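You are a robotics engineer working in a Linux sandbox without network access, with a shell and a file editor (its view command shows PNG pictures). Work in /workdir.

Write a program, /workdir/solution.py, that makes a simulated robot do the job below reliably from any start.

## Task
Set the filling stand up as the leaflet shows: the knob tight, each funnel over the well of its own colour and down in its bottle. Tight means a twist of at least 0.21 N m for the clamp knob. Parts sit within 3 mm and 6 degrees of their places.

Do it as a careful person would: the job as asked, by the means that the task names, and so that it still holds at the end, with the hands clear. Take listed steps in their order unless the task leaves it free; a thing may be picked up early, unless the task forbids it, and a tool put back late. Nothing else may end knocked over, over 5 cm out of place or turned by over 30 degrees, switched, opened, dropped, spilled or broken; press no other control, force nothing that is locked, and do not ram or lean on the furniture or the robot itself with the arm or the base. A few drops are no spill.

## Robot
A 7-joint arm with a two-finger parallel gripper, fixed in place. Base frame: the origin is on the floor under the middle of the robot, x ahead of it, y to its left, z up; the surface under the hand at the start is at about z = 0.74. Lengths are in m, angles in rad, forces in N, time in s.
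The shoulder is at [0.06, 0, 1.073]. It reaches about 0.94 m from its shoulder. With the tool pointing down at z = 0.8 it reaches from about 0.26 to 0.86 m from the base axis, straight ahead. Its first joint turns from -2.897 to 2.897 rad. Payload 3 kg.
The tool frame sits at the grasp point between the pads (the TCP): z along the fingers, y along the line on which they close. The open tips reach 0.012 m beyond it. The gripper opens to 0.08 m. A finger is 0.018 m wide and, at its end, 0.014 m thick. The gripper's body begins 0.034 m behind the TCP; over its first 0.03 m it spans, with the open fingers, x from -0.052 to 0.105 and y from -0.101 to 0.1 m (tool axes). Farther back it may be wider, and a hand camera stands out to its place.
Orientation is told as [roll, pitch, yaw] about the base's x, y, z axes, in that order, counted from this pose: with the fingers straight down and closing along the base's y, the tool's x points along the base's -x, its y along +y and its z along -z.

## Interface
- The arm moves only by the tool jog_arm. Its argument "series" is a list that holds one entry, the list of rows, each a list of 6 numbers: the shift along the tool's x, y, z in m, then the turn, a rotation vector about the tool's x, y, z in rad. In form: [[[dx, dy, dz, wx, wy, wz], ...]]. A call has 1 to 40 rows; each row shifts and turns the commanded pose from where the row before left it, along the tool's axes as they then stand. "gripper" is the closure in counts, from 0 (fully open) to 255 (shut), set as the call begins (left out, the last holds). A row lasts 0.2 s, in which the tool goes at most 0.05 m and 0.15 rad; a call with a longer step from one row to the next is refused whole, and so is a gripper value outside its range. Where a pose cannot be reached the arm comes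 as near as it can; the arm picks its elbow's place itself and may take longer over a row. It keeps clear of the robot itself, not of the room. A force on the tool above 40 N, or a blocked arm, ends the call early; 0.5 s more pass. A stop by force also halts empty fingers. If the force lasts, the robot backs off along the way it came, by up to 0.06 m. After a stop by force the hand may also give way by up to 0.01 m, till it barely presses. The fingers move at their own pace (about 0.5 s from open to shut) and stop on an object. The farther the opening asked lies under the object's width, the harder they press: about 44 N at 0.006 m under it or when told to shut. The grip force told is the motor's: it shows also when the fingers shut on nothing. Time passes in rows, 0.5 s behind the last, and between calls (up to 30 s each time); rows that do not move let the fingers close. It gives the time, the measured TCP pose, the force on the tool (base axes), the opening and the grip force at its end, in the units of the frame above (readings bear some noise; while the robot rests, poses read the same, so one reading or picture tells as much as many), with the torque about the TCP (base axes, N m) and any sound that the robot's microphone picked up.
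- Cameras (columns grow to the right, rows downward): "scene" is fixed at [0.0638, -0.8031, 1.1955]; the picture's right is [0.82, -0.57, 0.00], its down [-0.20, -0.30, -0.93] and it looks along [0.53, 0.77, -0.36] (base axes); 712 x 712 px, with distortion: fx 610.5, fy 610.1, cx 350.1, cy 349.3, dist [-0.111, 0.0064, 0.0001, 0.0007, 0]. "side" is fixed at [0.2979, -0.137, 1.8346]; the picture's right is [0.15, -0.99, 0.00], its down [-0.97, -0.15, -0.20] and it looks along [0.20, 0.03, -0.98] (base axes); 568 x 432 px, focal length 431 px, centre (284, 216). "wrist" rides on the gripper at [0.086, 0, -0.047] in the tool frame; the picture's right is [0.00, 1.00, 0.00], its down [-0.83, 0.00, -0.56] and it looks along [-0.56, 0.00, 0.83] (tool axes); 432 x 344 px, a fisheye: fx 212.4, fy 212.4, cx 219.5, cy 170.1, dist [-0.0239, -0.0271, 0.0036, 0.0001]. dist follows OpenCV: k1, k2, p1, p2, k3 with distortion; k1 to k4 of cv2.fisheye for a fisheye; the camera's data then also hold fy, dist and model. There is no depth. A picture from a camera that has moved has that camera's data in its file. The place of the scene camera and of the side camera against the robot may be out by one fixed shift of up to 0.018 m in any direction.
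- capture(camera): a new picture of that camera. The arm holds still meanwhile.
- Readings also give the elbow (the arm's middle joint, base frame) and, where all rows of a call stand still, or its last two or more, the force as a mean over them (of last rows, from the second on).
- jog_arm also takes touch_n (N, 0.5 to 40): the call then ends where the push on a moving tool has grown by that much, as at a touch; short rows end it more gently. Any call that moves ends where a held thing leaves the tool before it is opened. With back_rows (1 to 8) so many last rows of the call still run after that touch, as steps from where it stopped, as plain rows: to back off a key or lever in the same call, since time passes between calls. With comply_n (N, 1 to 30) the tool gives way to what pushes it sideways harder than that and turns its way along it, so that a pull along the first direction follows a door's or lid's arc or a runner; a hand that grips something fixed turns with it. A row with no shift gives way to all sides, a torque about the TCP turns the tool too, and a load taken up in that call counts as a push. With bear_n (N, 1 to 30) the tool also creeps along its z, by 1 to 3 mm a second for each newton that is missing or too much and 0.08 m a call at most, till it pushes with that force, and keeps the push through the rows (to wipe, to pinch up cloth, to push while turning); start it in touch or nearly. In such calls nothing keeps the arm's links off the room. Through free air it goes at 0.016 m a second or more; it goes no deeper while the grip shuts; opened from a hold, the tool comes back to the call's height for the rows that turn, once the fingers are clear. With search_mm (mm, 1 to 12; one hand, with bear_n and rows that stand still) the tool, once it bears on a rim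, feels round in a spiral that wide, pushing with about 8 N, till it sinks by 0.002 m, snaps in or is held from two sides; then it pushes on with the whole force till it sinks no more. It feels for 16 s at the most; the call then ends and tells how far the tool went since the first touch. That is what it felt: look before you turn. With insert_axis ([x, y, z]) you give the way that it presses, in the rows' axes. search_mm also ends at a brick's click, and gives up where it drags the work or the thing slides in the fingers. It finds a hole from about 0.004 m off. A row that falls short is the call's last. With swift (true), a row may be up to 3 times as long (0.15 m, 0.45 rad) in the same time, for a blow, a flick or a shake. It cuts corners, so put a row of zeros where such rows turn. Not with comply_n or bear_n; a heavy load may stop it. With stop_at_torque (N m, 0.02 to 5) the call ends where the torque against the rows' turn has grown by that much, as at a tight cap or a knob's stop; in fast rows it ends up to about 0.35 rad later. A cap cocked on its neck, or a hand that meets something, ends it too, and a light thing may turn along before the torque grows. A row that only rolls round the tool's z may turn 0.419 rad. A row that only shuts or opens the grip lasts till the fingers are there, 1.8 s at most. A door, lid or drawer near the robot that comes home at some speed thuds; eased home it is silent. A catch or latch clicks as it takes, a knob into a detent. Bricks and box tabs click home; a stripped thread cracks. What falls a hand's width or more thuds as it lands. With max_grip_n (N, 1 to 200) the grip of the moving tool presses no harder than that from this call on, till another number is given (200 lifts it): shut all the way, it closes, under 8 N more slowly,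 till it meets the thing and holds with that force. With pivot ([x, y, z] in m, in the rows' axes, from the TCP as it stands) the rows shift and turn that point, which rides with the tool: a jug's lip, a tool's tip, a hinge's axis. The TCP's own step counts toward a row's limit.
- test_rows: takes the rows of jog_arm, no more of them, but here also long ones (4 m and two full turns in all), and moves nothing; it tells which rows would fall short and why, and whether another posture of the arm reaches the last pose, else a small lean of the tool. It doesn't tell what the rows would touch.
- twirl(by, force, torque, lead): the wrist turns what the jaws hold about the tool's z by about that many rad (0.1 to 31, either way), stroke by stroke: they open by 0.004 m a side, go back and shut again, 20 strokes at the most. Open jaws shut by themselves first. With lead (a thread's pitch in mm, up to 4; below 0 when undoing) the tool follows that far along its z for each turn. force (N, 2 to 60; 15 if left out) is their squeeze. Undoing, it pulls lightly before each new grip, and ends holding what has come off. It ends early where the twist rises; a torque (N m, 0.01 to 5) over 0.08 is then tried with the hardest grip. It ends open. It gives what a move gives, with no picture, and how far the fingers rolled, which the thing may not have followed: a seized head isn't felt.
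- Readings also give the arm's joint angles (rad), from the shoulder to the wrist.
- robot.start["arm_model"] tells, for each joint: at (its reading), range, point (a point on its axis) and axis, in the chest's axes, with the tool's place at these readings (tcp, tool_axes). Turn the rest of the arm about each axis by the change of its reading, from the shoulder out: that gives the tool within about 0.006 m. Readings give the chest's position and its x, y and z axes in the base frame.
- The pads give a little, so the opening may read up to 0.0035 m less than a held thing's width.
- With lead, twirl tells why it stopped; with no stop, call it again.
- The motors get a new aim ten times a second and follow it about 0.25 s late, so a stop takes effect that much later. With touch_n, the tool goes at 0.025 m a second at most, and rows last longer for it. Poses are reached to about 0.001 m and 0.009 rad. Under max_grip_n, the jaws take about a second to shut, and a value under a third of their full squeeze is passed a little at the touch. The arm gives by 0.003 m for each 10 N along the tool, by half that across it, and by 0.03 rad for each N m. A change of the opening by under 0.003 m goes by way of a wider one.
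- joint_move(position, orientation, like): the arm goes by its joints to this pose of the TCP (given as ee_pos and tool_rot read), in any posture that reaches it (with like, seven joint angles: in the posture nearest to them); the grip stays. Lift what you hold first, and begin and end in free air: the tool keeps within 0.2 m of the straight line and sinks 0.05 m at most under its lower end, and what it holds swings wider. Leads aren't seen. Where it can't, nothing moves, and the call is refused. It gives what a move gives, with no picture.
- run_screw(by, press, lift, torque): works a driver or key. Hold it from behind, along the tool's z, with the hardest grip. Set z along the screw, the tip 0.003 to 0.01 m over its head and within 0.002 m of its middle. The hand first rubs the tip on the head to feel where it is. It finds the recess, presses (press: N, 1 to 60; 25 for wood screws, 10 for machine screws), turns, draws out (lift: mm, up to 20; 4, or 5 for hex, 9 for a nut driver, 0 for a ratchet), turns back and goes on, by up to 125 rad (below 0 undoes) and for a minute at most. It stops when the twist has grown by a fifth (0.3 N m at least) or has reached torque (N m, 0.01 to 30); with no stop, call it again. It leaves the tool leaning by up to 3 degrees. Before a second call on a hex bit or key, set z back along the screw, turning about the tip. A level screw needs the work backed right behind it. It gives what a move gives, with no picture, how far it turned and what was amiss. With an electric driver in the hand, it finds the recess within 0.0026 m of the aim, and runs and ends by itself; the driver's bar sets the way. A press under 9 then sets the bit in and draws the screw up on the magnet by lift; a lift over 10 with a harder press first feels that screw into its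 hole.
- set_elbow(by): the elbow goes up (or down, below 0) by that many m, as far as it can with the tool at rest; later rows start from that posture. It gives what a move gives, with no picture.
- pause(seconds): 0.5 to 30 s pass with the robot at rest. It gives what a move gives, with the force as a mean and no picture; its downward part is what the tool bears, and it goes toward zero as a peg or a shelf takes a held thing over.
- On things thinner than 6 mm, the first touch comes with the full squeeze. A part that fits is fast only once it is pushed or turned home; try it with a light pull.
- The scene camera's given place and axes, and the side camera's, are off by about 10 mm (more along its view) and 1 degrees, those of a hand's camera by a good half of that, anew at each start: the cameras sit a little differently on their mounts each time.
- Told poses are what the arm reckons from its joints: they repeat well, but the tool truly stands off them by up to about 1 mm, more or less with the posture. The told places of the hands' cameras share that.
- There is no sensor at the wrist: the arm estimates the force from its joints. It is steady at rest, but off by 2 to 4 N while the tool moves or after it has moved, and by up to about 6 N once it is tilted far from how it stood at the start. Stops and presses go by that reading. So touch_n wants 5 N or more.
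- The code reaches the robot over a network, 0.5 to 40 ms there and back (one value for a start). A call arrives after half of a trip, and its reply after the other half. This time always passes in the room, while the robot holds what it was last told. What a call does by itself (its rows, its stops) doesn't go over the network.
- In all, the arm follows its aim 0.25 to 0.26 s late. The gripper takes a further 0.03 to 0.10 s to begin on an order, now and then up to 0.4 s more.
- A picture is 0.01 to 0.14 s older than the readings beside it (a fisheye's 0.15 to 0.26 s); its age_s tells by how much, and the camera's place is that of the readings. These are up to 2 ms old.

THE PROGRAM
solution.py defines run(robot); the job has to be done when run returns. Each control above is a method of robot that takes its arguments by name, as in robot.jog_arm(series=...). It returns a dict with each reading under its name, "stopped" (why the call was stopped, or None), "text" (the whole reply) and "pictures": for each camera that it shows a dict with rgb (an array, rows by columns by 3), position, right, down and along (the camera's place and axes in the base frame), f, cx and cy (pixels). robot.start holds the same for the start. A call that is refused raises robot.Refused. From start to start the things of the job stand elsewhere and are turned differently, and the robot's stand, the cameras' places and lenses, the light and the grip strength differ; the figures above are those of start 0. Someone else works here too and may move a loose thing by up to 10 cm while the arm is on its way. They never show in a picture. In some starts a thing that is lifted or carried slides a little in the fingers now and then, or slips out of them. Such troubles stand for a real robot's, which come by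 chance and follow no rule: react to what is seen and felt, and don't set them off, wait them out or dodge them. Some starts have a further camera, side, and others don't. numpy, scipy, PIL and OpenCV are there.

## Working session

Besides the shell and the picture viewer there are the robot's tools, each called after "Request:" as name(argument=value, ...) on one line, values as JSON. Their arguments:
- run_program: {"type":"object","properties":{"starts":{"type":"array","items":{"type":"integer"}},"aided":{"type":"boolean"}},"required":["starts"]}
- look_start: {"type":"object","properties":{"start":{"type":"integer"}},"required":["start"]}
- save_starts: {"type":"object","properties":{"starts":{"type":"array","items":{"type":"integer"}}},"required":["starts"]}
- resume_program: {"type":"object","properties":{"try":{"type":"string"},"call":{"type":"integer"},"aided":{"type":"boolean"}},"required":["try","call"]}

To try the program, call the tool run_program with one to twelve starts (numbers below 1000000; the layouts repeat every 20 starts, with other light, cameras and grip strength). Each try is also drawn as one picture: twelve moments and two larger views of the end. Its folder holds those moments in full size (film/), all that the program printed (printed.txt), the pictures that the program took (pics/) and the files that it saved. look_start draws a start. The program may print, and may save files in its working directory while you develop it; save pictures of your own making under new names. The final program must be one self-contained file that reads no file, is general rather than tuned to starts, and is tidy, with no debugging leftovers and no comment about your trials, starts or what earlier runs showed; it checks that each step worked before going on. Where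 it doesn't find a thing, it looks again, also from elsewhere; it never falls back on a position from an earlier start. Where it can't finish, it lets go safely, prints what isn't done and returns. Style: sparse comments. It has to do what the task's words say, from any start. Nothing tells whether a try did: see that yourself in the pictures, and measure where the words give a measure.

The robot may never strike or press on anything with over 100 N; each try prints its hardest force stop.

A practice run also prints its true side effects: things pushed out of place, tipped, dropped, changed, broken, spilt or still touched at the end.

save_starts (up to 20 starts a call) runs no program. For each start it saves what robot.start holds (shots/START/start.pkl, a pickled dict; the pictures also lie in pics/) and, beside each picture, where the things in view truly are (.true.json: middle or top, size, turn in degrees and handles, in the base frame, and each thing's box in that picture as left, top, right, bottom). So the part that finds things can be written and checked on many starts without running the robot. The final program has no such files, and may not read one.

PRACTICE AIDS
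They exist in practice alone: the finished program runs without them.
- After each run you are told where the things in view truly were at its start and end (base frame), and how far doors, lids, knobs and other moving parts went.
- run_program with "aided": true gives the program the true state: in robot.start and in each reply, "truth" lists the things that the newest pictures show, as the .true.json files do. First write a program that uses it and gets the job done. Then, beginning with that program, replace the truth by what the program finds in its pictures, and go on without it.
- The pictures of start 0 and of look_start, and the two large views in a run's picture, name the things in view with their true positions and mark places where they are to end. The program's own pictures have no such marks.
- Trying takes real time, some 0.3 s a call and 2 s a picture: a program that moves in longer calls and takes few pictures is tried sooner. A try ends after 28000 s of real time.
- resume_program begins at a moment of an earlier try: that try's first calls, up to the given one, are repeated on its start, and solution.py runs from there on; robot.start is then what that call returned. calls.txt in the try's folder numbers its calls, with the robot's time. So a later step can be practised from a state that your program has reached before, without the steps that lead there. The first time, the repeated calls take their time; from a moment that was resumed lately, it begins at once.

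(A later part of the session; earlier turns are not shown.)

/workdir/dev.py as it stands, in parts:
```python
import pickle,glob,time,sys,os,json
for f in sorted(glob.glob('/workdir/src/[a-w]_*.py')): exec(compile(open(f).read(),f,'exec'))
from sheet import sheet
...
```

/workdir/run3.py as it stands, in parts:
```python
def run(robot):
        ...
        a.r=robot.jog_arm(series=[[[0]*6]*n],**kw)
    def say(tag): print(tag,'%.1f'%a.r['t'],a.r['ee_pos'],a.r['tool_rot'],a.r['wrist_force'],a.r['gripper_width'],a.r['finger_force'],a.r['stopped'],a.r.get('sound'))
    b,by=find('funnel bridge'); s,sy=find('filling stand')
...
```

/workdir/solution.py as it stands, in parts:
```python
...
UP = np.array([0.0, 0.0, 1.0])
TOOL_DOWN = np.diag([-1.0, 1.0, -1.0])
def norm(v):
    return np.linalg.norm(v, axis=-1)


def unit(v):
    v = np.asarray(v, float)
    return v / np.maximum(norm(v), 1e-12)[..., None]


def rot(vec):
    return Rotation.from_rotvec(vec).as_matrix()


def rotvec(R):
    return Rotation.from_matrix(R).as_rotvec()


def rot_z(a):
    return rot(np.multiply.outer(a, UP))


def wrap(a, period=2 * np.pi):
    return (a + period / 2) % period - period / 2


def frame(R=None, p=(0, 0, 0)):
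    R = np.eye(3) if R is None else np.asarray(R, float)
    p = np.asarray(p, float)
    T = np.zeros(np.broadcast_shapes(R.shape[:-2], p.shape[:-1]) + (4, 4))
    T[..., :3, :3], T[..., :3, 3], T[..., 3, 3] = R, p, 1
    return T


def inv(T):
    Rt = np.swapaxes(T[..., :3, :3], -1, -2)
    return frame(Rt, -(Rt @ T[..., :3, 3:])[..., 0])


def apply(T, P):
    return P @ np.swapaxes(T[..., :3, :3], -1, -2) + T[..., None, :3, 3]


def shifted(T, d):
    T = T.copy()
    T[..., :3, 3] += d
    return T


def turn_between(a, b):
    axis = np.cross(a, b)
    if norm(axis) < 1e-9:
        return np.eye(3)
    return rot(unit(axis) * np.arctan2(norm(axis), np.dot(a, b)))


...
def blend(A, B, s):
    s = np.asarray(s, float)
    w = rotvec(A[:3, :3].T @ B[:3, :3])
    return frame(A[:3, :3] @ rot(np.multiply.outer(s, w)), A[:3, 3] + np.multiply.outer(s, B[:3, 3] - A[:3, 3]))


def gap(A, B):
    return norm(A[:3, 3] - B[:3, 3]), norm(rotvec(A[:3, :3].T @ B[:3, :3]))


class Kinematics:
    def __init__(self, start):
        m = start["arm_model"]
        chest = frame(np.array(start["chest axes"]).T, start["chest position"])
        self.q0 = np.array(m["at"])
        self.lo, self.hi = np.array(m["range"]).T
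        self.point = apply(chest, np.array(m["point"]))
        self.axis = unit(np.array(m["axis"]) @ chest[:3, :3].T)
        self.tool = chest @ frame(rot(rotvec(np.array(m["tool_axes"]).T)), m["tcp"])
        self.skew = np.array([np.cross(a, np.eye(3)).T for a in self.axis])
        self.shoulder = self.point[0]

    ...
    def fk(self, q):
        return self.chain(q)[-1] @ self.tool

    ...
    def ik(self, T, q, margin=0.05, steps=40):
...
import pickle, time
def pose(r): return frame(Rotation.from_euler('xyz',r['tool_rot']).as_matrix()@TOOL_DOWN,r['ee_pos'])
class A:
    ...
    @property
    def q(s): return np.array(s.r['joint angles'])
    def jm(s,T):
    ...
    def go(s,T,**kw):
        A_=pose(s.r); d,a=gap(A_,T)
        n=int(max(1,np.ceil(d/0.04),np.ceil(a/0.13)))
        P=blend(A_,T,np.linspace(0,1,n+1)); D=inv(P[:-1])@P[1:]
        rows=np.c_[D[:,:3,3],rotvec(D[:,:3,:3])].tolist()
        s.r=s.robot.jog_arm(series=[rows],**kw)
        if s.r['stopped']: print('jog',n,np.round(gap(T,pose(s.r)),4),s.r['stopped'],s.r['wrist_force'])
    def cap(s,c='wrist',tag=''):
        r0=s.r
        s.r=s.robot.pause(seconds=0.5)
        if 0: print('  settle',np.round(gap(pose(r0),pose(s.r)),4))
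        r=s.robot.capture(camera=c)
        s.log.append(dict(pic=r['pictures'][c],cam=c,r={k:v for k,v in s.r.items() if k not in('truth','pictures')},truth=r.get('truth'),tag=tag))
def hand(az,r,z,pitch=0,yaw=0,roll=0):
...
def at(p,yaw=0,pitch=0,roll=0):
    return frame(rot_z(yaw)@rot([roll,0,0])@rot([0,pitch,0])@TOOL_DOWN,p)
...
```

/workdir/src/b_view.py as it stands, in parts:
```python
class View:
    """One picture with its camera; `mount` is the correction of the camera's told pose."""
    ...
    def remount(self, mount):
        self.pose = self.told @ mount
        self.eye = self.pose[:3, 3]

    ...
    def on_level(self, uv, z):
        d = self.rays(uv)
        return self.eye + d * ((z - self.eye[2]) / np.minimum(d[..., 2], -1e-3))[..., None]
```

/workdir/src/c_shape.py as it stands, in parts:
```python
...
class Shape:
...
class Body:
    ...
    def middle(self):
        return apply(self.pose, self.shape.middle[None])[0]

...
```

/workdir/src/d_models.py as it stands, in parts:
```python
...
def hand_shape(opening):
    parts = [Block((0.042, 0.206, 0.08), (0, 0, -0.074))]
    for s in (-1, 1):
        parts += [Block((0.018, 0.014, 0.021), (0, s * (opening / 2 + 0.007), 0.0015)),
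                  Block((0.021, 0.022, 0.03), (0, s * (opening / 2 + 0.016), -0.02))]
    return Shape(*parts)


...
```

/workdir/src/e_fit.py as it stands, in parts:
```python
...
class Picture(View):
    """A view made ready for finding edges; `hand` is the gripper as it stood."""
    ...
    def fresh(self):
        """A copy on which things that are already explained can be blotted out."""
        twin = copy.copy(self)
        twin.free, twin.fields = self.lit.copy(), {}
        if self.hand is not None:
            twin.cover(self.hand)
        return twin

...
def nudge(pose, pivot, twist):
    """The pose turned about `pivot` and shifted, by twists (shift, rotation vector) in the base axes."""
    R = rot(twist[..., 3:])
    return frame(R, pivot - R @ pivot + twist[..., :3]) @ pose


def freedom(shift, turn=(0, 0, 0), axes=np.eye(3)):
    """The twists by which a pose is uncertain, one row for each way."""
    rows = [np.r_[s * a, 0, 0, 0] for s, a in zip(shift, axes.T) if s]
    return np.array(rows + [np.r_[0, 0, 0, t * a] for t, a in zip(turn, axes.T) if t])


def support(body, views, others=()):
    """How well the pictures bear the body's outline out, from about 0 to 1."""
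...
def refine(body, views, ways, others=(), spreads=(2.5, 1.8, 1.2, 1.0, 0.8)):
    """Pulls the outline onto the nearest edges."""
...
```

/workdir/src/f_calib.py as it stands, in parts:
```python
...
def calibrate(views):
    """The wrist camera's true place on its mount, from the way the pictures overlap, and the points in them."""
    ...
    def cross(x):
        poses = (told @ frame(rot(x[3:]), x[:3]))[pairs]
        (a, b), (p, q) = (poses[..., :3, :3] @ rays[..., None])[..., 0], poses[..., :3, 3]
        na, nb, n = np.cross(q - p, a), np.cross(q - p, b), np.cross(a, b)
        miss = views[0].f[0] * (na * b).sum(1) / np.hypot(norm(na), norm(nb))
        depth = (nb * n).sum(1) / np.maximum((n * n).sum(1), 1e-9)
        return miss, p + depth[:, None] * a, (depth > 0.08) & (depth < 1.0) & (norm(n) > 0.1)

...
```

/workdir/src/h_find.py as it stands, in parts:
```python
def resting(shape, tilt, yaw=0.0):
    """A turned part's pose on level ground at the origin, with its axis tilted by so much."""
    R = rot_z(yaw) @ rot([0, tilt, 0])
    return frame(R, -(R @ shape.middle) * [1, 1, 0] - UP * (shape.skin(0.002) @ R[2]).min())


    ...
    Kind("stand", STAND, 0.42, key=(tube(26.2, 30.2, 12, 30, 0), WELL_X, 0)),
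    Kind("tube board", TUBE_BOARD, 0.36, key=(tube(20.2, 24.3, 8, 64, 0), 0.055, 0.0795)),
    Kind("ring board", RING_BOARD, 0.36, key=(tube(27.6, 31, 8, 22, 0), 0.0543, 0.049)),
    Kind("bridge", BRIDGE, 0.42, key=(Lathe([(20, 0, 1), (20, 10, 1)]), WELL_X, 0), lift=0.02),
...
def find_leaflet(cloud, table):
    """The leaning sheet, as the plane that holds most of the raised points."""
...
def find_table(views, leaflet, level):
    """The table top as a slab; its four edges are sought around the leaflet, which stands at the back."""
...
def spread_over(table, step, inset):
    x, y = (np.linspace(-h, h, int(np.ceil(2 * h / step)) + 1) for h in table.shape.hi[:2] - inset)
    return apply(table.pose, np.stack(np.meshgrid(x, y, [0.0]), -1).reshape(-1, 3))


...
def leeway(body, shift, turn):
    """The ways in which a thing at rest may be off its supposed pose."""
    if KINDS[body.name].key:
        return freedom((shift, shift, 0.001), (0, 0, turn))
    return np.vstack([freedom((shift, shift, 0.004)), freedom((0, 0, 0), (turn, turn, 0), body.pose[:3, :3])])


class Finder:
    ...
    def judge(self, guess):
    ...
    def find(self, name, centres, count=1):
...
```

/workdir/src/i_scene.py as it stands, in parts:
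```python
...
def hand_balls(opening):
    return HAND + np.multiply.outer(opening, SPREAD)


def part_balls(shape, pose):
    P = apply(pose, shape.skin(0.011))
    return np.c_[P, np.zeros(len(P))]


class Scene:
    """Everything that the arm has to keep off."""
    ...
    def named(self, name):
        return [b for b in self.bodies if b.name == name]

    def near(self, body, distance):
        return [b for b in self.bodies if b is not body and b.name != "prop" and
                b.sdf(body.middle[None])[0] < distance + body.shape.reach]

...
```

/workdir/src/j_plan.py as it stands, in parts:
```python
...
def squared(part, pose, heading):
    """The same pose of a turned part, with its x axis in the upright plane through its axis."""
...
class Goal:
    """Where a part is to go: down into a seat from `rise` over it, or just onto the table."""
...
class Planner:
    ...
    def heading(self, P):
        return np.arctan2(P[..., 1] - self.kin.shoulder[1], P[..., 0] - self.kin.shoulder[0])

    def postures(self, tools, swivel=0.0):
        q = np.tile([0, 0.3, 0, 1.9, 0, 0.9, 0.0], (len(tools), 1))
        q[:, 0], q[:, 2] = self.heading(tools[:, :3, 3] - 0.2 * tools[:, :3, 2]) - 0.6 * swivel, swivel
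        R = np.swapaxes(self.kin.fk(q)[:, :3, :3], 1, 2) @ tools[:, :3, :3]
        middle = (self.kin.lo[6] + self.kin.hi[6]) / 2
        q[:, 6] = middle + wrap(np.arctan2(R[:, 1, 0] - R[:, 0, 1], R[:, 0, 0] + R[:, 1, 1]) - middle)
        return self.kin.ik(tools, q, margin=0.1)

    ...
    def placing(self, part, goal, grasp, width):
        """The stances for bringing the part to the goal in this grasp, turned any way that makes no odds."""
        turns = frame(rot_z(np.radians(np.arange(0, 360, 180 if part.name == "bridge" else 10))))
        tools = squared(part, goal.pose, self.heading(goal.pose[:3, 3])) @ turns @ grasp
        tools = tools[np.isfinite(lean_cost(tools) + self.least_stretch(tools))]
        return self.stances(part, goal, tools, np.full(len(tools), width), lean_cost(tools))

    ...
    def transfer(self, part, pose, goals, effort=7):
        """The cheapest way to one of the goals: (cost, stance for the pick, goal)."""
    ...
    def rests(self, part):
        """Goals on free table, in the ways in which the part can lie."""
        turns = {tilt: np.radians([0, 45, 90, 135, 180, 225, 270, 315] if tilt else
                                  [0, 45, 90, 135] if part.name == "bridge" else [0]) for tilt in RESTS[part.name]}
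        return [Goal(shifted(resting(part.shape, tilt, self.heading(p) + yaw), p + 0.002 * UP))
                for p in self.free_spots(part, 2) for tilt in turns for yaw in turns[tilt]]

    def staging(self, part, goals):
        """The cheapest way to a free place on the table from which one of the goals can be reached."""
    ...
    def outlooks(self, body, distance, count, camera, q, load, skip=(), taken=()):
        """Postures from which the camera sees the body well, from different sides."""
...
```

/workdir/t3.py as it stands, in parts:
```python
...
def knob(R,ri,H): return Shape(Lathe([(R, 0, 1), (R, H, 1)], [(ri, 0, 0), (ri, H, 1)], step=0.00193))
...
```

```bash
cd /workdir && cat > src/k_arm.py <<'EOF'


class Mishap(Exception):
    """A step went wrong in a way that another try may mend."""


class Arm:
    STILL = [0.0] * 6

    def __init__(self, robot):
        self.robot, self.state, self.kin, self.mount = robot, robot.start, Kinematics(robot.start), np.eye(4)
        self.told_camera = inv(self.pose) @ View(robot.start["pictures"]["wrist"]).told

    @property
    def pose(self):
        return frame(Rotation.from_euler("xyz", self.state["tool_rot"]).as_matrix() @ TOOL_DOWN, self.state["ee_pos"])

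    @property
    def q(self):
        return np.array(self.state["joint angles"])

    @property
    def opening(self):
        return self.state["gripper_width"]

    def do(self, control, **args):
        """Runs one control and tells why it was stopped, if it was."""
        try:
            self.state = getattr(self.robot, control)(**args)
        except self.robot.Refused as why:
            raise Mishap(f"{control} was refused: {why}") from why
        return self.state["stopped"]

    def jog(self, rows, **args):
        return self.do("jog_arm", series=[rows], **args)

    def slide(self, *goals, step=0.02, **args):
        """Goes straight from goal to goal; true if it got to the last unhindered."""
        poses = [self.pose]
        for goal in goals:
            far, turn = gap(poses[-1], goal)
            poses += list(blend(poses[-1], goal, np.linspace(0, 1, int(max(far / step, turn / 0.08)) + 2)[1:]))
        steps = inv(np.array(poses[:-1])) @ poses[1:]
        rows = np.c_[steps[:, :3, 3], rotvec(steps[:, :3, :3])].tolist()
        return not any(self.jog(rows[i:i + 40], **args) for i in range(0, len(rows), 40))

    def swing(self, goal):
        """Goes by the joints, in legs short enough to stay on the straight way between the postures."""
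        start = self.q
        legs = int(np.max(np.abs(goal - start) / [0.7, 0.6, 0.7, 0.7, 1.0, 1.0, 2.0])) + 1
        for q in np.linspace(start, goal, legs + 1)[1:]:
            T = self.kin.fk(q)
            angles = Rotation.from_matrix(T[:3, :3] @ TOOL_DOWN).as_euler("xyz")
            stopped = self.do("joint_move", position=T[:3, 3].tolist(), orientation=angles.tolist(), like=q.tolist())
            if stopped:
                raise Mishap(f"a move was stopped: {stopped}")

    def open(self, opening=0.08):
        self.jog([self.STILL], gripper=int(255 * max(0.0, 1 - opening / 0.08)))

    def shut(self, force):
        self.jog([self.STILL], gripper=255, max_grip_n=force)

    def look(self):
        self.do("pause", seconds=0.5)
        hand = Body("hand", hand_shape(self.opening), self.pose)
        return Picture(self.robot.capture(camera="wrist")["pictures"]["wrist"], self.mount, hand)
EOF
cat > src/l_job.py <<'EOF'


TABLE_LEVEL = 0.74
WANTED = {"stand": 1, "tube board": 1, "bridge": 1, "ring board": 1, "funnel": 2, "cup": 2, "knob": 1, "bottle": 2}
# Survey views: bearing from the workplace, reach, height, pitch and yaw of the hand.
SWEEPS = ([(a, 0.48, 1.10, 0.25, 0) for a in (-0.76, -0.38, 0, 0.38, 0.76)] +
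          [(a, 0.69, 1.07, 0.2, 0) for a in (0.7, 0.35, 0, -0.35, -0.7)] +
          [(a, 0.66, 1.08, 0, 1.7) for a in (-0.6, -0.05)] + [(a, 0.66, 1.08, 0, -1.7) for a in (0.6, 0.05)],
          [(a, 0.73, 1.07, 0.15, 1.1) for a in (-1, -0.55, -0.1, 0.35)] +
          [(a, 0.73, 1.07, 0.15, -1.1) for a in (1, 0.55, 0.1, -0.35)] +
          [(a, 0.5, 1.07, 0.1, -2.2) for a in (-0.8, -0.25, 0.25, 0.8)])
# For each part: its foot's height over the stand's when set in, and how far above that it can first catch.
SEATS = {"bottle": (PLATE, 0.018), "bridge": (0.187, 0.024), "knob": (0.2047, 0.0065),
         "funnel": (0.1465, 0.051), "cup": (0.2075, 0.019)}
KNOB_HOME, PITCH = 0.197, 1.0


class Lookout:
    """Knows where things are, and moves the camera to keep that knowledge fresh."""

    def __init__(self, robot):
        self.arm, self.scene, self.planner, self.stand = Arm(robot), None, None, None
        self.held, self.grip, self.fitted = None, None, {}
        scene = View(robot.start["pictures"]["scene"])
        aim = scene.on_level(scene.c, TABLE_LEVEL + 0.11) - self.arm.kin.shoulder
        self.bearing = np.arctan2(aim[1], aim[0])

    def load(self):
        hand = hand_balls(self.arm.opening)
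        return hand if self.held is None else np.vstack([hand, part_balls(self.held.shape, self.grip)])

    def travel(self, q):
        route = self.planner.route(self.arm.q, q, self.load(), [self.held])
        if route is None:
            raise Mishap("no free way")
        for posture in route:
            self.arm.swing(posture)

    def look(self):
        view = self.arm.look()
        if self.held is not None:
            self.held.pose = view.hand.pose @ self.grip
        return view

    def sweep(self, stations):
        views, planner = [], self.planner or Planner(self.arm.kin, None)
        for bearing, reach, height, pitch, yaw in stations:
            turn = rot_z(self.bearing + bearing)
            tool = frame(turn @ rot([0, pitch, 0]) @ rot_z(yaw) @ TOOL_DOWN,
                         self.arm.kin.shoulder * [1, 1, 0] + turn @ [reach, 0, height])
            q, ok = planner.postures(tool[None])
            if ok[0] and (self.planner is None or self.planner.gap(q, self.load(), [self.held])[0] > 0.02):
                (self.arm.swing if self.planner is None else self.travel)(q[0])
                views.append(self.look())
        return views

    def survey(self):
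        self.arm.slide(shifted(self.arm.pose, UP * max(0.01, 1.1 - self.arm.pose[2, 3])), gripper=0)
        views = []
        for stations in SWEEPS:
            views += self.sweep(stations)
            if self.scene is None:
                self.furnish(views)
            if self.scene is not None:
                finder = Finder(views, TABLE_LEVEL, [b for b in self.scene.bodies if b.name != "prop"])
                for name, count in WANTED.items():
                    if len(self.scene.named(name)) < count:
                        self.scene.bodies += finder.find(name, spread_over(self.scene.table, 0.094, 0.1),
                                                         count - len(self.scene.named(name)))
                if all(len(self.scene.named(name)) == count for name, count in WANTED.items()):
                    break
        if self.scene is None or not self.scene.named("stand"):
            raise Mishap("the stand wasn't found")
        self.stand = self.scene.named("stand")[0]

    def furnish(self, views):
        """Calibrates the camera, and sets the scene up with the leaflet and the table."""
        self.arm.mount, cloud, spread = calibrate(views)
        for v in views:
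            v.remount(self.arm.mount)
        leaflet = find_leaflet(cloud, TABLE_LEVEL)
        if leaflet is not None:
            leaflet = fit(leaflet, views, freedom((0.015, 0.002, 0), (0, 0, 0.005), leaflet.pose[:3, :3]))
            table = find_table(Finder(views, TABLE_LEVEL, [leaflet]).canvases, leaflet, TABLE_LEVEL)
            self.scene = Scene(table, self.arm.kin.shoulder)
            self.scene.bodies += [leaflet, Body("prop", PROP, leaflet.pose)]
            self.planner = Planner(self.arm.kin, self.scene)
        note("mount", self.arm.mount[:3, 3] * 1000, spread[:3] * 1000)

    def inspect(self, body, distance, count):
        camera = self.arm.told_camera @ self.arm.mount
        views = []
        for q in self.planner.outlooks(body, distance, count, camera, self.arm.q, self.load(), [self.held]):
            self.travel(q)
            views.append(self.look())
        if not views:
            raise Mishap(f"no view of the {body.name}")
        return views

    def finder(self, body, views, distance):
        return Finder(views, TABLE_LEVEL, self.scene.near(body, distance))

    def confirm(self, part, views):
        """Fits the part in close views; false if it isn't there."""
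        finder, guesses = self.finder(part, views, 0.12), [part]
        if part.name == "bottle" and part.pose[2, 2] < 0.9:
            flip = frame(rot([np.pi, 0, 0]), UP * 0.116)
            guesses = [part.at(part.pose @ T @ frame(None, s * UP)) for T in (np.eye(4), flip) for s in (-0.012, 0, 0.012)]
        best = max((finder.judge(g) for g in guesses), key=lambda b: b.score)
        note("confirm", best, gap(best.pose, part.pose))
        if best.score < KINDS[part.name].least or best.tint * part.tint < 0:
            return False
        if part.name != "bridge" and 0.98 < best.pose[2, 2]:
            plumb = best.at(nudge(best.pose, best.middle, np.r_[0, 0, 0, rotvec(turn_between(best.pose[:3, 2], UP))]))
            plumb = refine(plumb, finder.canvases, leeway(plumb, 0.002, 0), finder.known, (1.2, 1.0, 0.8))
            if best.pose[2, 2] > 0.997 or plumb.score > support(best, finder.canvases, finder.known) - 0.015:
                best = plumb
        part.pose, part.score = best.pose, best.score
        note("located", part)
        return True

    def seek(self, body, everywhere):
        """Finds a thing anew, around its last place or on the whole table."""
        centres = spread_over(self.scene.table, 0.094, 0.08)
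        if everywhere:
            views = self.sweep(SWEEPS[0])
        else:
            views = self.inspect(body.at(frame(None, np.r_[body.middle[:2], TABLE_LEVEL] - body.shape.middle * [1, 1, 0])), 0.33, 4)
            centres = centres[norm(centres[:, :2] - body.middle[:2]) < 0.22]
        others = [b for b in self.scene.bodies if b is not body and b.name != "prop"]
        found = [b for b in Finder(views, TABLE_LEVEL, others).find(body.name, centres) if b.tint * body.tint >= 0]
        note("seek", body.name, everywhere, *found)
        if found:
            body.pose = found[0].pose
        return bool(found)

    def locate(self, part):
        """Pins the part down in close views, and gives those."""
        for everywhere in (None, False, True):
            if everywhere is None or self.seek(part, everywhere):
                views = self.inspect(part, 0.19 + 0.3 * part.shape.reach, 3)
                if self.confirm(part, views):
                    return views
        raise Mishap(f"the {part.name} wasn't found")

    def assembly(self):
        """The stand with the opaque parts that it bears, as one body."""
        parts = list(STAND.parts)
        for body, seat in self.fitted.items():
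            for piece in map(copy.copy, () if body.shape.clear else body.shape.parts):
                piece.pose = seat @ piece.pose
                parts.append(piece)
        return Body("stand", Shape(*parts), self.stand.pose)

    def set_stand(self, pose):
        self.stand.pose = pose
        for body, seat in self.fitted.items():
            body.pose = pose @ seat

    def fit_stand(self, views, shift, turn):
        """Fits the stand in the views; false if it isn't where it was."""
        others = [b for b in self.scene.near(self.stand, 0.1) if b not in self.fitted]
        body = fit(self.assembly(), views, freedom((shift, shift, 0.001), (0, 0, turn)), others, tries=160, rounds=3)
        note("stand", body, gap(body.pose, self.stand.pose))
        if body.score > KINDS["stand"].least:
            self.set_stand(body.pose)
        return body.score > KINDS["stand"].least

    def locate_stand(self):
        for everywhere in (None, False, True):
            if everywhere is None or self.seek(self.stand, everywhere):
                self.set_stand(self.stand.pose)
                if self.fit_stand(self.inspect(self.stand, 0.28, 3), 0.003, 0.02):
                    return
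        raise Mishap("the stand wasn't found")

    def fit_held(self, view):
        """Sees how the part sits in the fingers, where it can only slide and swing in the pads' plane."""
        part, tool = self.held, view.hand.pose
        x, y, z = tool[:3, :3].T
        swing = np.r_[np.cross(y, part.middle - tool[:3, 3]), y]
        ways = np.vstack([freedom((0.0015, 0.0002, 0.0015), (0, 0, 0), tool[:3, :3]), 0.03 * swing])
        body = fit(part, [view.fresh()], ways, tries=240, rounds=4)
        note("held", body, (inv(self.grip) @ inv(tool) @ body.pose)[:3, 3] * 1000, gap(body.pose, part.pose))
        if body.score > 0.6 * KINDS[part.name].least:
            part.pose, self.grip = body.pose, inv(tool) @ body.pose


class Job(Lookout):
    GRIP = 30

    def __init__(self, robot):
        super().__init__(robot)
        self.width, self.tight = None, False

    def check_hold(self):
        if self.arm.opening < self.width - 0.006:
            part, self.held = self.held, None
            part.pose = shifted(resting(part.shape, 0), np.r_[part.middle[:2], TABLE_LEVEL])
            raise Mishap(f"the {part.name} slipped out")

    def pick(self, part, stance, views):
        arm, others = self.arm, self.scene.near(part, 0.12)
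        self.travel(stance.q)
        arm.open(stance.opening)
        part.pose = stance.pose = squared(part, part.pose, self.planner.heading(part.pose[:3, 3]))
        lift, away = stance.way
        for shift in (lift + 0.25 * (away - lift), None):
            views = views[-3:] + [self.look()]
            body = refine(part, [v.fresh() for v in views], leeway(part, 0.001, 0.01 * (part.pose[2, 2] < 0.9999 or part.name == "bridge")), others, (1.5, 1.0, 0.8))
            note("approach", body, support(body, [views[-1].fresh()], others), gap(body.pose, part.pose))
            part.pose = body.pose
            tool = part.pose @ stance.grasp
            if not (arm.slide(shifted(tool, shift), touch_n=9) if shift is not None else
                    arm.slide(shifted(tool, lift), tool, step=0.004, touch_n=9)):
                raise Mishap(f"the hand met something on its way to the {part.name}")
        note("at grasp", (arm.pose[:3, 3] - tool[:3, 3]) * 1000, gap(arm.pose, tool))
        arm.shut(self.GRIP)
        note("width", arm.opening)
        if abs(arm.opening - stance.width + 0.0015) > 0.004:
            raise Mishap(f"the fingers missed the {part.name}")
        self.held, self.width = part, stance.width
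        self.grip = self.centred(part, inv(arm.pose) @ part.pose)
        arm.slide(shifted(tool, lift), shifted(tool, away), step=0.008)
        self.check_hold()
        self.fit_held(self.look())

    @staticmethod
    def centred(part, grip):
        """The part's pose in the tool's frame, once the pads have squared it up between them."""
        nearest = np.array([0, 0, np.clip(inv(grip)[2, 3], 0, part.shape.hi[2])])
        pivot = apply(grip, nearest[None])[0]
        a = grip[:3, 1] if part.name == "bridge" else grip[:3, 2]
        b = np.array([0, np.sign(a[1]), 0]) if part.name == "bridge" else unit(a * [1, 0, 1])
        return nudge(grip, pivot, np.r_[0, -pivot[1], 0, rotvec(turn_between(a, b))])

    def stance_for(self, goal):
        stances = self.planner.placing(self.held, goal, inv(self.grip), self.width)
        if not stances:
            raise Mishap(f"the {self.held.name} can't be placed as it is held")
        return min(stances, key=lambda s: s.cost + 0.03 * norm(s.q - self.arm.q))

    def let_go(self, stance):
        tool, part = self.arm.pose, self.held
        part.pose, self.held = tool @ self.grip, None
        self.arm.open(stance.opening)
        self.arm.slide(*(shifted(tool, shift) for shift in stance.way), step=0.01)

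    def put_down(self, goal):
        stance = self.stance_for(goal)
        self.travel(stance.q)
        self.check_hold()
        self.arm.slide(shifted(stance.tool, stance.way[0]), touch_n=9)
        self.arm.slide(shifted(stance.tool, -0.003 * UP), step=0.0015, touch_n=6)
        self.let_go(stance)

    def goal(self, part, seat):
        return Goal(self.stand.pose @ seat, max(0.06, 0.24 - seat[2, 3]), [self.stand, *self.fitted])

    def insert(self, part, seat):
        arm, entry = self.arm, SEATS[part.name][1]
        stance = self.stance_for(self.goal(part, seat))
        self.travel(stance.q)
        self.check_hold()
        view = self.look()
        self.fit_held(view)
        if not self.fit_stand([view], 0.003, 0.02):
            self.locate_stand()
            return self.insert(part, seat)
        place = inv(self.stand.pose) @ stance.pose

        def over(height):
            """The tool's pose that has the part so high over its seat, turned as planned."""
            pose = self.stand.pose @ seat
            now = stance.tool @ self.grip
            turn = turn_between(now[:3, 2], UP) @ now[:3, :3]
            if part.name == "bridge":
                turn = max((pose[:3, :3] @ rot_z(a) for a in (0, np.pi)), key=lambda R: np.trace(R.T @ turn))
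            return frame(turn, pose[:3, 3] + height * UP) @ inv(self.grip)

        def short():
            return (arm.pose @ self.grip)[2, 3] - (self.stand.pose @ seat)[2, 3]

        for attempt in range(4):
            arm.slide(over(entry + 0.007), touch_n=9)
            self.check_hold()
            view = self.look()
            self.fit_held(view)
            self.fit_stand([view], 0.0015, 0.01)
            arm.slide(over(entry + 0.004), step=0.002)
            note("over", part.at(arm.pose @ self.grip), (arm.pose[:3, 3] - over(entry + 0.004)[:3, 3]) * 1000)
            arm.slide(over(-0.003), step=0.0015, touch_n=7)
            note("down", short(), arm.state["wrist_force"], arm.state["stopped"])
            for _ in range(2):
                if short() > 0.003:
                    arm.jog([arm.STILL] * 3, bear_n=8, search_mm=4, insert_axis=(-arm.pose[2, :3]).tolist())
                    note("search", short(), arm.state["stopped"])
            self.check_hold()
            if short() < 0.003:
                return self.let_go(stance)
        raise Mishap(f"the {part.name} doesn't go in")

    def install(self, part, seats):
        for attempt in range(7):
            try:
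                views = self.locate(part)
                goals = {self.goal(part, seat): seat for seat in seats}
                cost, stance, goal = self.planner.transfer(part, part.pose, list(goals))
                if cost > 3:
                    cost, stance, goal = min((cost - 1, stance, goal), self.planner.staging(part, list(goals)), key=lambda p: p[0])
                if stance is None:
                    raise Mishap(f"the {part.name} can't be grasped")
                note("plan", cost, goal.rise, np.degrees(np.arccos(-stance.tool[2, 2].clip(-1, 1))), stance.grasp[:3, 3] * 1000)
                self.pick(part, stance, views)
                if goal not in goals:
                    self.put_down(goal)
                    continue
                self.insert(part, goals[goal])
                self.fitted[part] = goals[goal]
                self.set_stand(self.stand.pose)
                return goals[goal]
            except Mishap as why:
                print(why)
                self.recover()
        raise Mishap(f"the {part.name} isn't in place")

    def recover(self):
        self.arm.slide(shifted(self.arm.pose, 0.06 * UP))
        if self.held is not None:
            self.put_down(self.planner.rests(self.held)[0])

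    def tighten(self, knob):
        arm = self.arm
        views = self.inspect(knob, 0.17, 3)
        others = self.scene.near(knob, 0.1)
        body = fit(knob, views, freedom((0.001, 0.001, 0.002)), others, tries=160, rounds=3)
        note("knob", body, gap(body.pose, knob.pose))
        tools = frame(rot_z(np.radians(np.arange(0, 360, 10))) @ TOOL_DOWN, body.pose[:3, 3] + 0.016 * UP)
        q, ok = self.planner.postures(shifted(tools, 0.06 * UP))
        k = np.argmin(np.where(ok, np.abs(q[:, 6] + 1.4), np.inf))
        self.travel(q[k])
        arm.open(0.05)
        arm.slide(tools[k], step=0.005, touch_n=9)
        arm.slide(tools[k])
        for _ in range(4):
            stopped = arm.do("twirl", by=31, force=15, torque=0.3, lead=PITCH)
            note("twirl", stopped, arm.state.get("fingers rolled"), arm.pose[2, 3], arm.q[6])
            if stopped:
                break
        for _ in range(4):
            arm.slide(frame(tools[k][:3, :3], arm.pose[:3, 3])) if _ == 0 else None
            arm.shut(200)
            arm.jog([[0, 0, 0, 0, 0, 0.05]] * 5)
            arm.do("pause", seconds=0.5)
            wound = arm.pose
            arm.open(0.045)
            arm.do("pause", seconds=0.5)
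            note("wind", rotvec(wound[:3, :3].T @ arm.pose[:3, :3])[2])
        arm.slide(shifted(arm.pose, 0.07 * UP))
        self.fitted[knob] = frame(None, KNOB_HOME * UP)
        self.set_stand(self.stand.pose)

    def run(self):
        self.survey()
        note("survey", *self.scene.bodies[2:])
        self.locate_stand()
        for name, (height, _) in SEATS.items():
            seats = [frame(None, (x, 0, height)) for x in ((-WELL_X, WELL_X) if WANTED[name] == 2 else (0,))]
            for part in sorted(self.scene.named(name), key=lambda b: round(b.pose[2, 2], 1)):
                if name == "funnel":
                    self.install(part, [seats[int(part.tint > 0)]])
                else:
                    taken = self.install(part, seats)
                    seats = [s for s in seats if s is not taken]
                if name == "knob":
                    self.tighten(part)
        self.inspect(self.stand, 0.3, 2)


def run(robot):
    try:
        Job(robot).run()
    except Mishap as why:
        print("Not done:", why)
EOF
cat > src/y_dev.py <<'EOF'


import pickle, time, traceback, resource
LOG=[]; TRUTH={}; CUR=[]; NOTES=open('notes.txt','w')
def _fmt(x):
    if isinstance(x,Body):
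        s='%s %.2f'%(x.name,x.score)
        T=[t for t in CUR+list(TRUTH.values()) if x.name.split()[-1] in t['name'].split()[-1]]
        tilt=np.degrees(np.arccos(np.clip(x.pose[2,2],-1,1)))
        mid=x.middle if x.name!='stand' else x.pose[:3,3]+0.1055*UP
        if T:
            t=min(T,key=lambda t:norm(np.array(t['centre'])-mid))
            s+=' err%s t%.1f/%d'%(np.round((mid-t['centre'])*1000,1).tolist(),tilt,t['tilt'])
            if x.name in('stand','bridge'): s+=' y%.1f'%wrap(np.degrees(np.arctan2(x.pose[1,0],x.pose[0,0]))-t['yaw'],180)
        else: s+=' at%s t%.1f'%(np.round(mid,3).tolist(),tilt)
        return s+';'
    if isinstance(x,(float,np.floating)): return '%.4g'%x
    if isinstance(x,tuple): return '(%.1fmm %.1fdeg)'%(x[0]*1000,np.degrees(x[1]))
    if isinstance(x,np.ndarray): return str(np.round(x,2).tolist())
    return str(x)[:70]
def note(*a): print('%d'%len(LOG),*map(_fmt,a),file=NOTES,flush=True)
class Spy:
    def __init__(s,robot): s.robot=robot; s.start=robot.start; s.Refused=robot.Refused; s.see(robot.start)
    def see(s,r):
        if r.get('truth') and r.get('pictures'):
            CUR[:]=r['truth']
            for t in r['truth']:
                same=[k for k in TRUTH if k[0]==t['name'] and norm(np.array(TRUTH[k]['centre'])-t['centre'])<0.03]
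                TRUTH[same[0] if same else (t['name'],len(TRUTH))]=t
    def __getattr__(s,name):
        def call(**kw):
            try: r=getattr(s.robot,name)(**kw)
            except s.Refused as e: LOG.append((name,kw,str(e))); raise
            s.see(r); k={a:b for a,b in r.items() if a!='pictures'}
            k['pictures']={c:dict(p,rgb=cv2.imencode('.png',np.asarray(p['rgb']))[1]) for c,p in (r.get('pictures') or {}).items()}
            LOG.append((name,kw,k))
            new=[a for a in r if a not in KEYS]
            if new: note('KEYS',*[f'{a}={r[a]}' for a in new])
            return r
        return call
KEYS={'t','ee_pos','tool_rot','wrist_force','torque','gripper_width','finger_force','joint angles','elbow','mean force','stopped','text','pictures','truth','chest position','chest axes','fingers rolled','strokes'}
_run=run; _print=print
def print(*a,**k):
    _print(*a,**k)
    if 'file' not in k: _print(len(LOG),'PRINT',*a,file=NOTES,flush=True)
def run(robot):
    try: _run(Spy(robot))
    except Exception: print(traceback.format_exc()[-900:])
    finally:
        print('cpu %.0f calls %d t %.0f'%(time.process_time(),len(LOG),LOG[-1][2]['t'] if isinstance(LOG[-1][2],dict) else 0))
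        if not hasattr(robot,'replay'): pickle.dump(dict(start=robot.start,log=LOG),open('log.pkl','wb'))
EOF
cat > mk.sh <<'EOF'
#!/bin/sh
cd /workdir; cat src/[a-w]_*.py src/y_dev.py > solution.py; python3 -c "import ast;ast.parse(open('solution.py').read())"; wc -l solution.py
EOF
chmod +x mk.sh; ./mk.sh
cat > fake.py <<'EOF'
"""kinematic smoke test: feeds survey pictures of the dataset nearest to the pose"""
import sys,os; sys.path.insert(0,'/workdir')
os.makedirs('/workdir/v/rp',exist_ok=True); os.chdir('/workdir/v/rp')
exec(open('/workdir/solution.py').read())
import glob
D=pickle.load(open(glob.glob('/workdir/runs/00[56]_start%s/log.pkl'%sys.argv[1])[0],'rb'))
class R:
    class Refused(Exception): pass
    replay=1; start=D['start']
    def __init__(s): s.kin=Kinematics(s.start); s.q=np.array(s.start['joint angles']); s.w=0.08; s.n=0
    def rep(s):
        T=s.kin.fk(s.q); return {'t':0,'ee_pos':T[:3,3].tolist(),'tool_rot':Rotation.from_matrix(T[:3,:3]@TOOL_DOWN).as_euler('xyz').tolist(),'joint angles':s.q.tolist(),'gripper_width':s.w,'stopped':None,'wrist_force':[0,0,0]}
    def jog_arm(s,series,gripper=None,**k):
        T=s.kin.fk(s.q)
        for r in series[0]:
            T=T@frame(rot(r[3:]),r[:3]); s.q=s.kin.ik(T[None],s.q)[0][0]
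        if gripper is not None: s.w=0.08*(1-gripper/255) if gripper<255 else J.want-0.001
        return s.rep()
    def joint_move(s,position,orientation,like): s.q=np.array(like); return s.rep()
    def pause(s,seconds): return s.rep()
    def twirl(s,**k): return dict(s.rep(),stopped='x')
    def capture(s,camera):
        L=[l for l in D['log'] if l['cam']=='wrist']; s.n+=1
        l=L[(s.n-1)%13] if s.n<=14 else min(L,key=lambda l:norm(np.array(l['pic']['position'])-s.kin.fk(s.q)[:3,3])+0.05*np.random.rand())
        return dict(s.rep(),pictures={'wrist':l['pic']},truth=l['truth'])
_pick=Job.pick
class J: want=0.03
def pick(self,part,stance,views): J.want=stance.width; return _pick(self,part,stance,views)
Job.pick=pick
Lookout.confirm=(lambda f:lambda s,p,v:f(s,p,v) or True)(Lookout.confirm)
Lookout.fit_stand=(lambda f:lambda s,*a:f(s,*a) or True)(Lookout.fit_stand)
run(R())
EOF
export OMP_NUM_THREADS=1 OPENBLAS_NUM_THREADS=1; time python3 fake.py 0; cut -c1-200 v/rp/notes.txt | head -30
```

```text
1798 solution.py
ne 1794, in run
  File "<string>", line 1745, in run
  File "<string>", line 1736, in run
  File "<string>", line 1669, in install
  File "<string>", line 1505, in locate
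  File "/workdir/fake.py", line 30, in <lambda>
    Lookout.confirm=(lambda f:lambda s,p,v:f(s,p,v) or True)(Lookout.confirm)
                                           ~^^^^^^^
  File "<string>", line 1478, in confirm
  File "<string>", line 846, in leeway
    return _nx.concatenate(arrs, 0, dtype=dtype, casting=casting)
           ~~~~~~~~~~~~~~~^^^^^^^^^^^^^^^^^^^^^^^^^^^^^^^^^^^^^^^
ValueError: all the input array dimensions except for the concatenation axis must match exactly, but along dimension 1, the array at index 0 has size 6 and the array at index 1 has size 0

cpu 29 calls 68 t 0
46 mount [-5.35, -3.78, -13.74] [0.11, 0.34, 0.55]
46 survey stand 0.80 err[1.5, 0.4, 1.6] t0.0/0 y0.0; tube board 0.63 err[-0.3, -0.2, 1.1] t0.0/0; bridge 0.85 err[1.3, 0.5, 1.5] t0.0/0 y-0.3; ring board 0.63 err[1.2, -0.3, -0.1] t0.0/0; funnel 0.83 
57 stand stand 0.90 err[1.6, -0.2, 1.4] t0.0/0 y0.1; (0.6mm 0.0deg)
68 confirm bottle 0.24 err[1.3, 0.1, 0.7] t0.8/0; (1.3mm 0.3deg)
68 PRINT ne 1794, in run
  File "<string>", line 1745, in run
  File "<string>", line 1736, in run
  File "<string>", line 1669, in install
  File "<string>", line 1505, in locate
  File "/workdir/fake.py", line 30, in <lambda>
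    Lookout.confirm=(lambda f:lambda s,p,v:f(s,p,v) or True)(Lookout.confirm)
                                           ~^^^^^^^
  File "<string>", line 1478, in confirm
  File "<string>", line 846, in leeway
    return _nx.concatenate(arrs, 0, dtype=dtype, casting=casting)
           ~~~~~~~~~~~~~~~^^^^^^^^^^^^^^^^^^^^^^^^^^^^^^^^^^^^^^^
ValueError: all the input array dimensions except for the concatenation axis must match exactly, but along dimension 1, the array at index 0 has size 6 and the array at index 1 has size 0

68 PRINT cpu 29 calls 68 t 0
real	0m29.279s
user	0m28.799s
sys	0m0.374s
```

```bash
cd /workdir; ls; wc -l src/*.py; cat mk.sh
```

```text
dev.py
fake.py
mk.sh
pics
run1.py
run2.py
run3.py
run4.py
runs
sheet.py
shots
solution.py
src
start0
t1.py
t10.py
t11.py
t12.py
t13.py
t14.py
t15.py
t16.py
t17.py
t18.py
t19.py
t2.py
t3.py
t4.py
t5.py
t6.py
t7.py
t8.py
t9.py
v
  137 src/a_base.py
   59 src/b_view.py
  184 src/c_shape.py
   40 src/d_models.py
  226 src/e_fit.py
   44 src/f_calib.py
   55 src/g_scan.py
  207 src/h_find.py
   61 src/i_scene.py
  283 src/j_plan.py
   67 src/k_arm.py
  384 src/l_job.py
   38 src/x_collect.py
   51 src/y_dev.py
 1836 total
#!/bin/sh
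cd /workdir; cat src/[a-w]_*.py src/y_dev.py > solution.py; python3 -c "import ast;ast.parse(open('solution.py').read())"; wc -l solution.py
```

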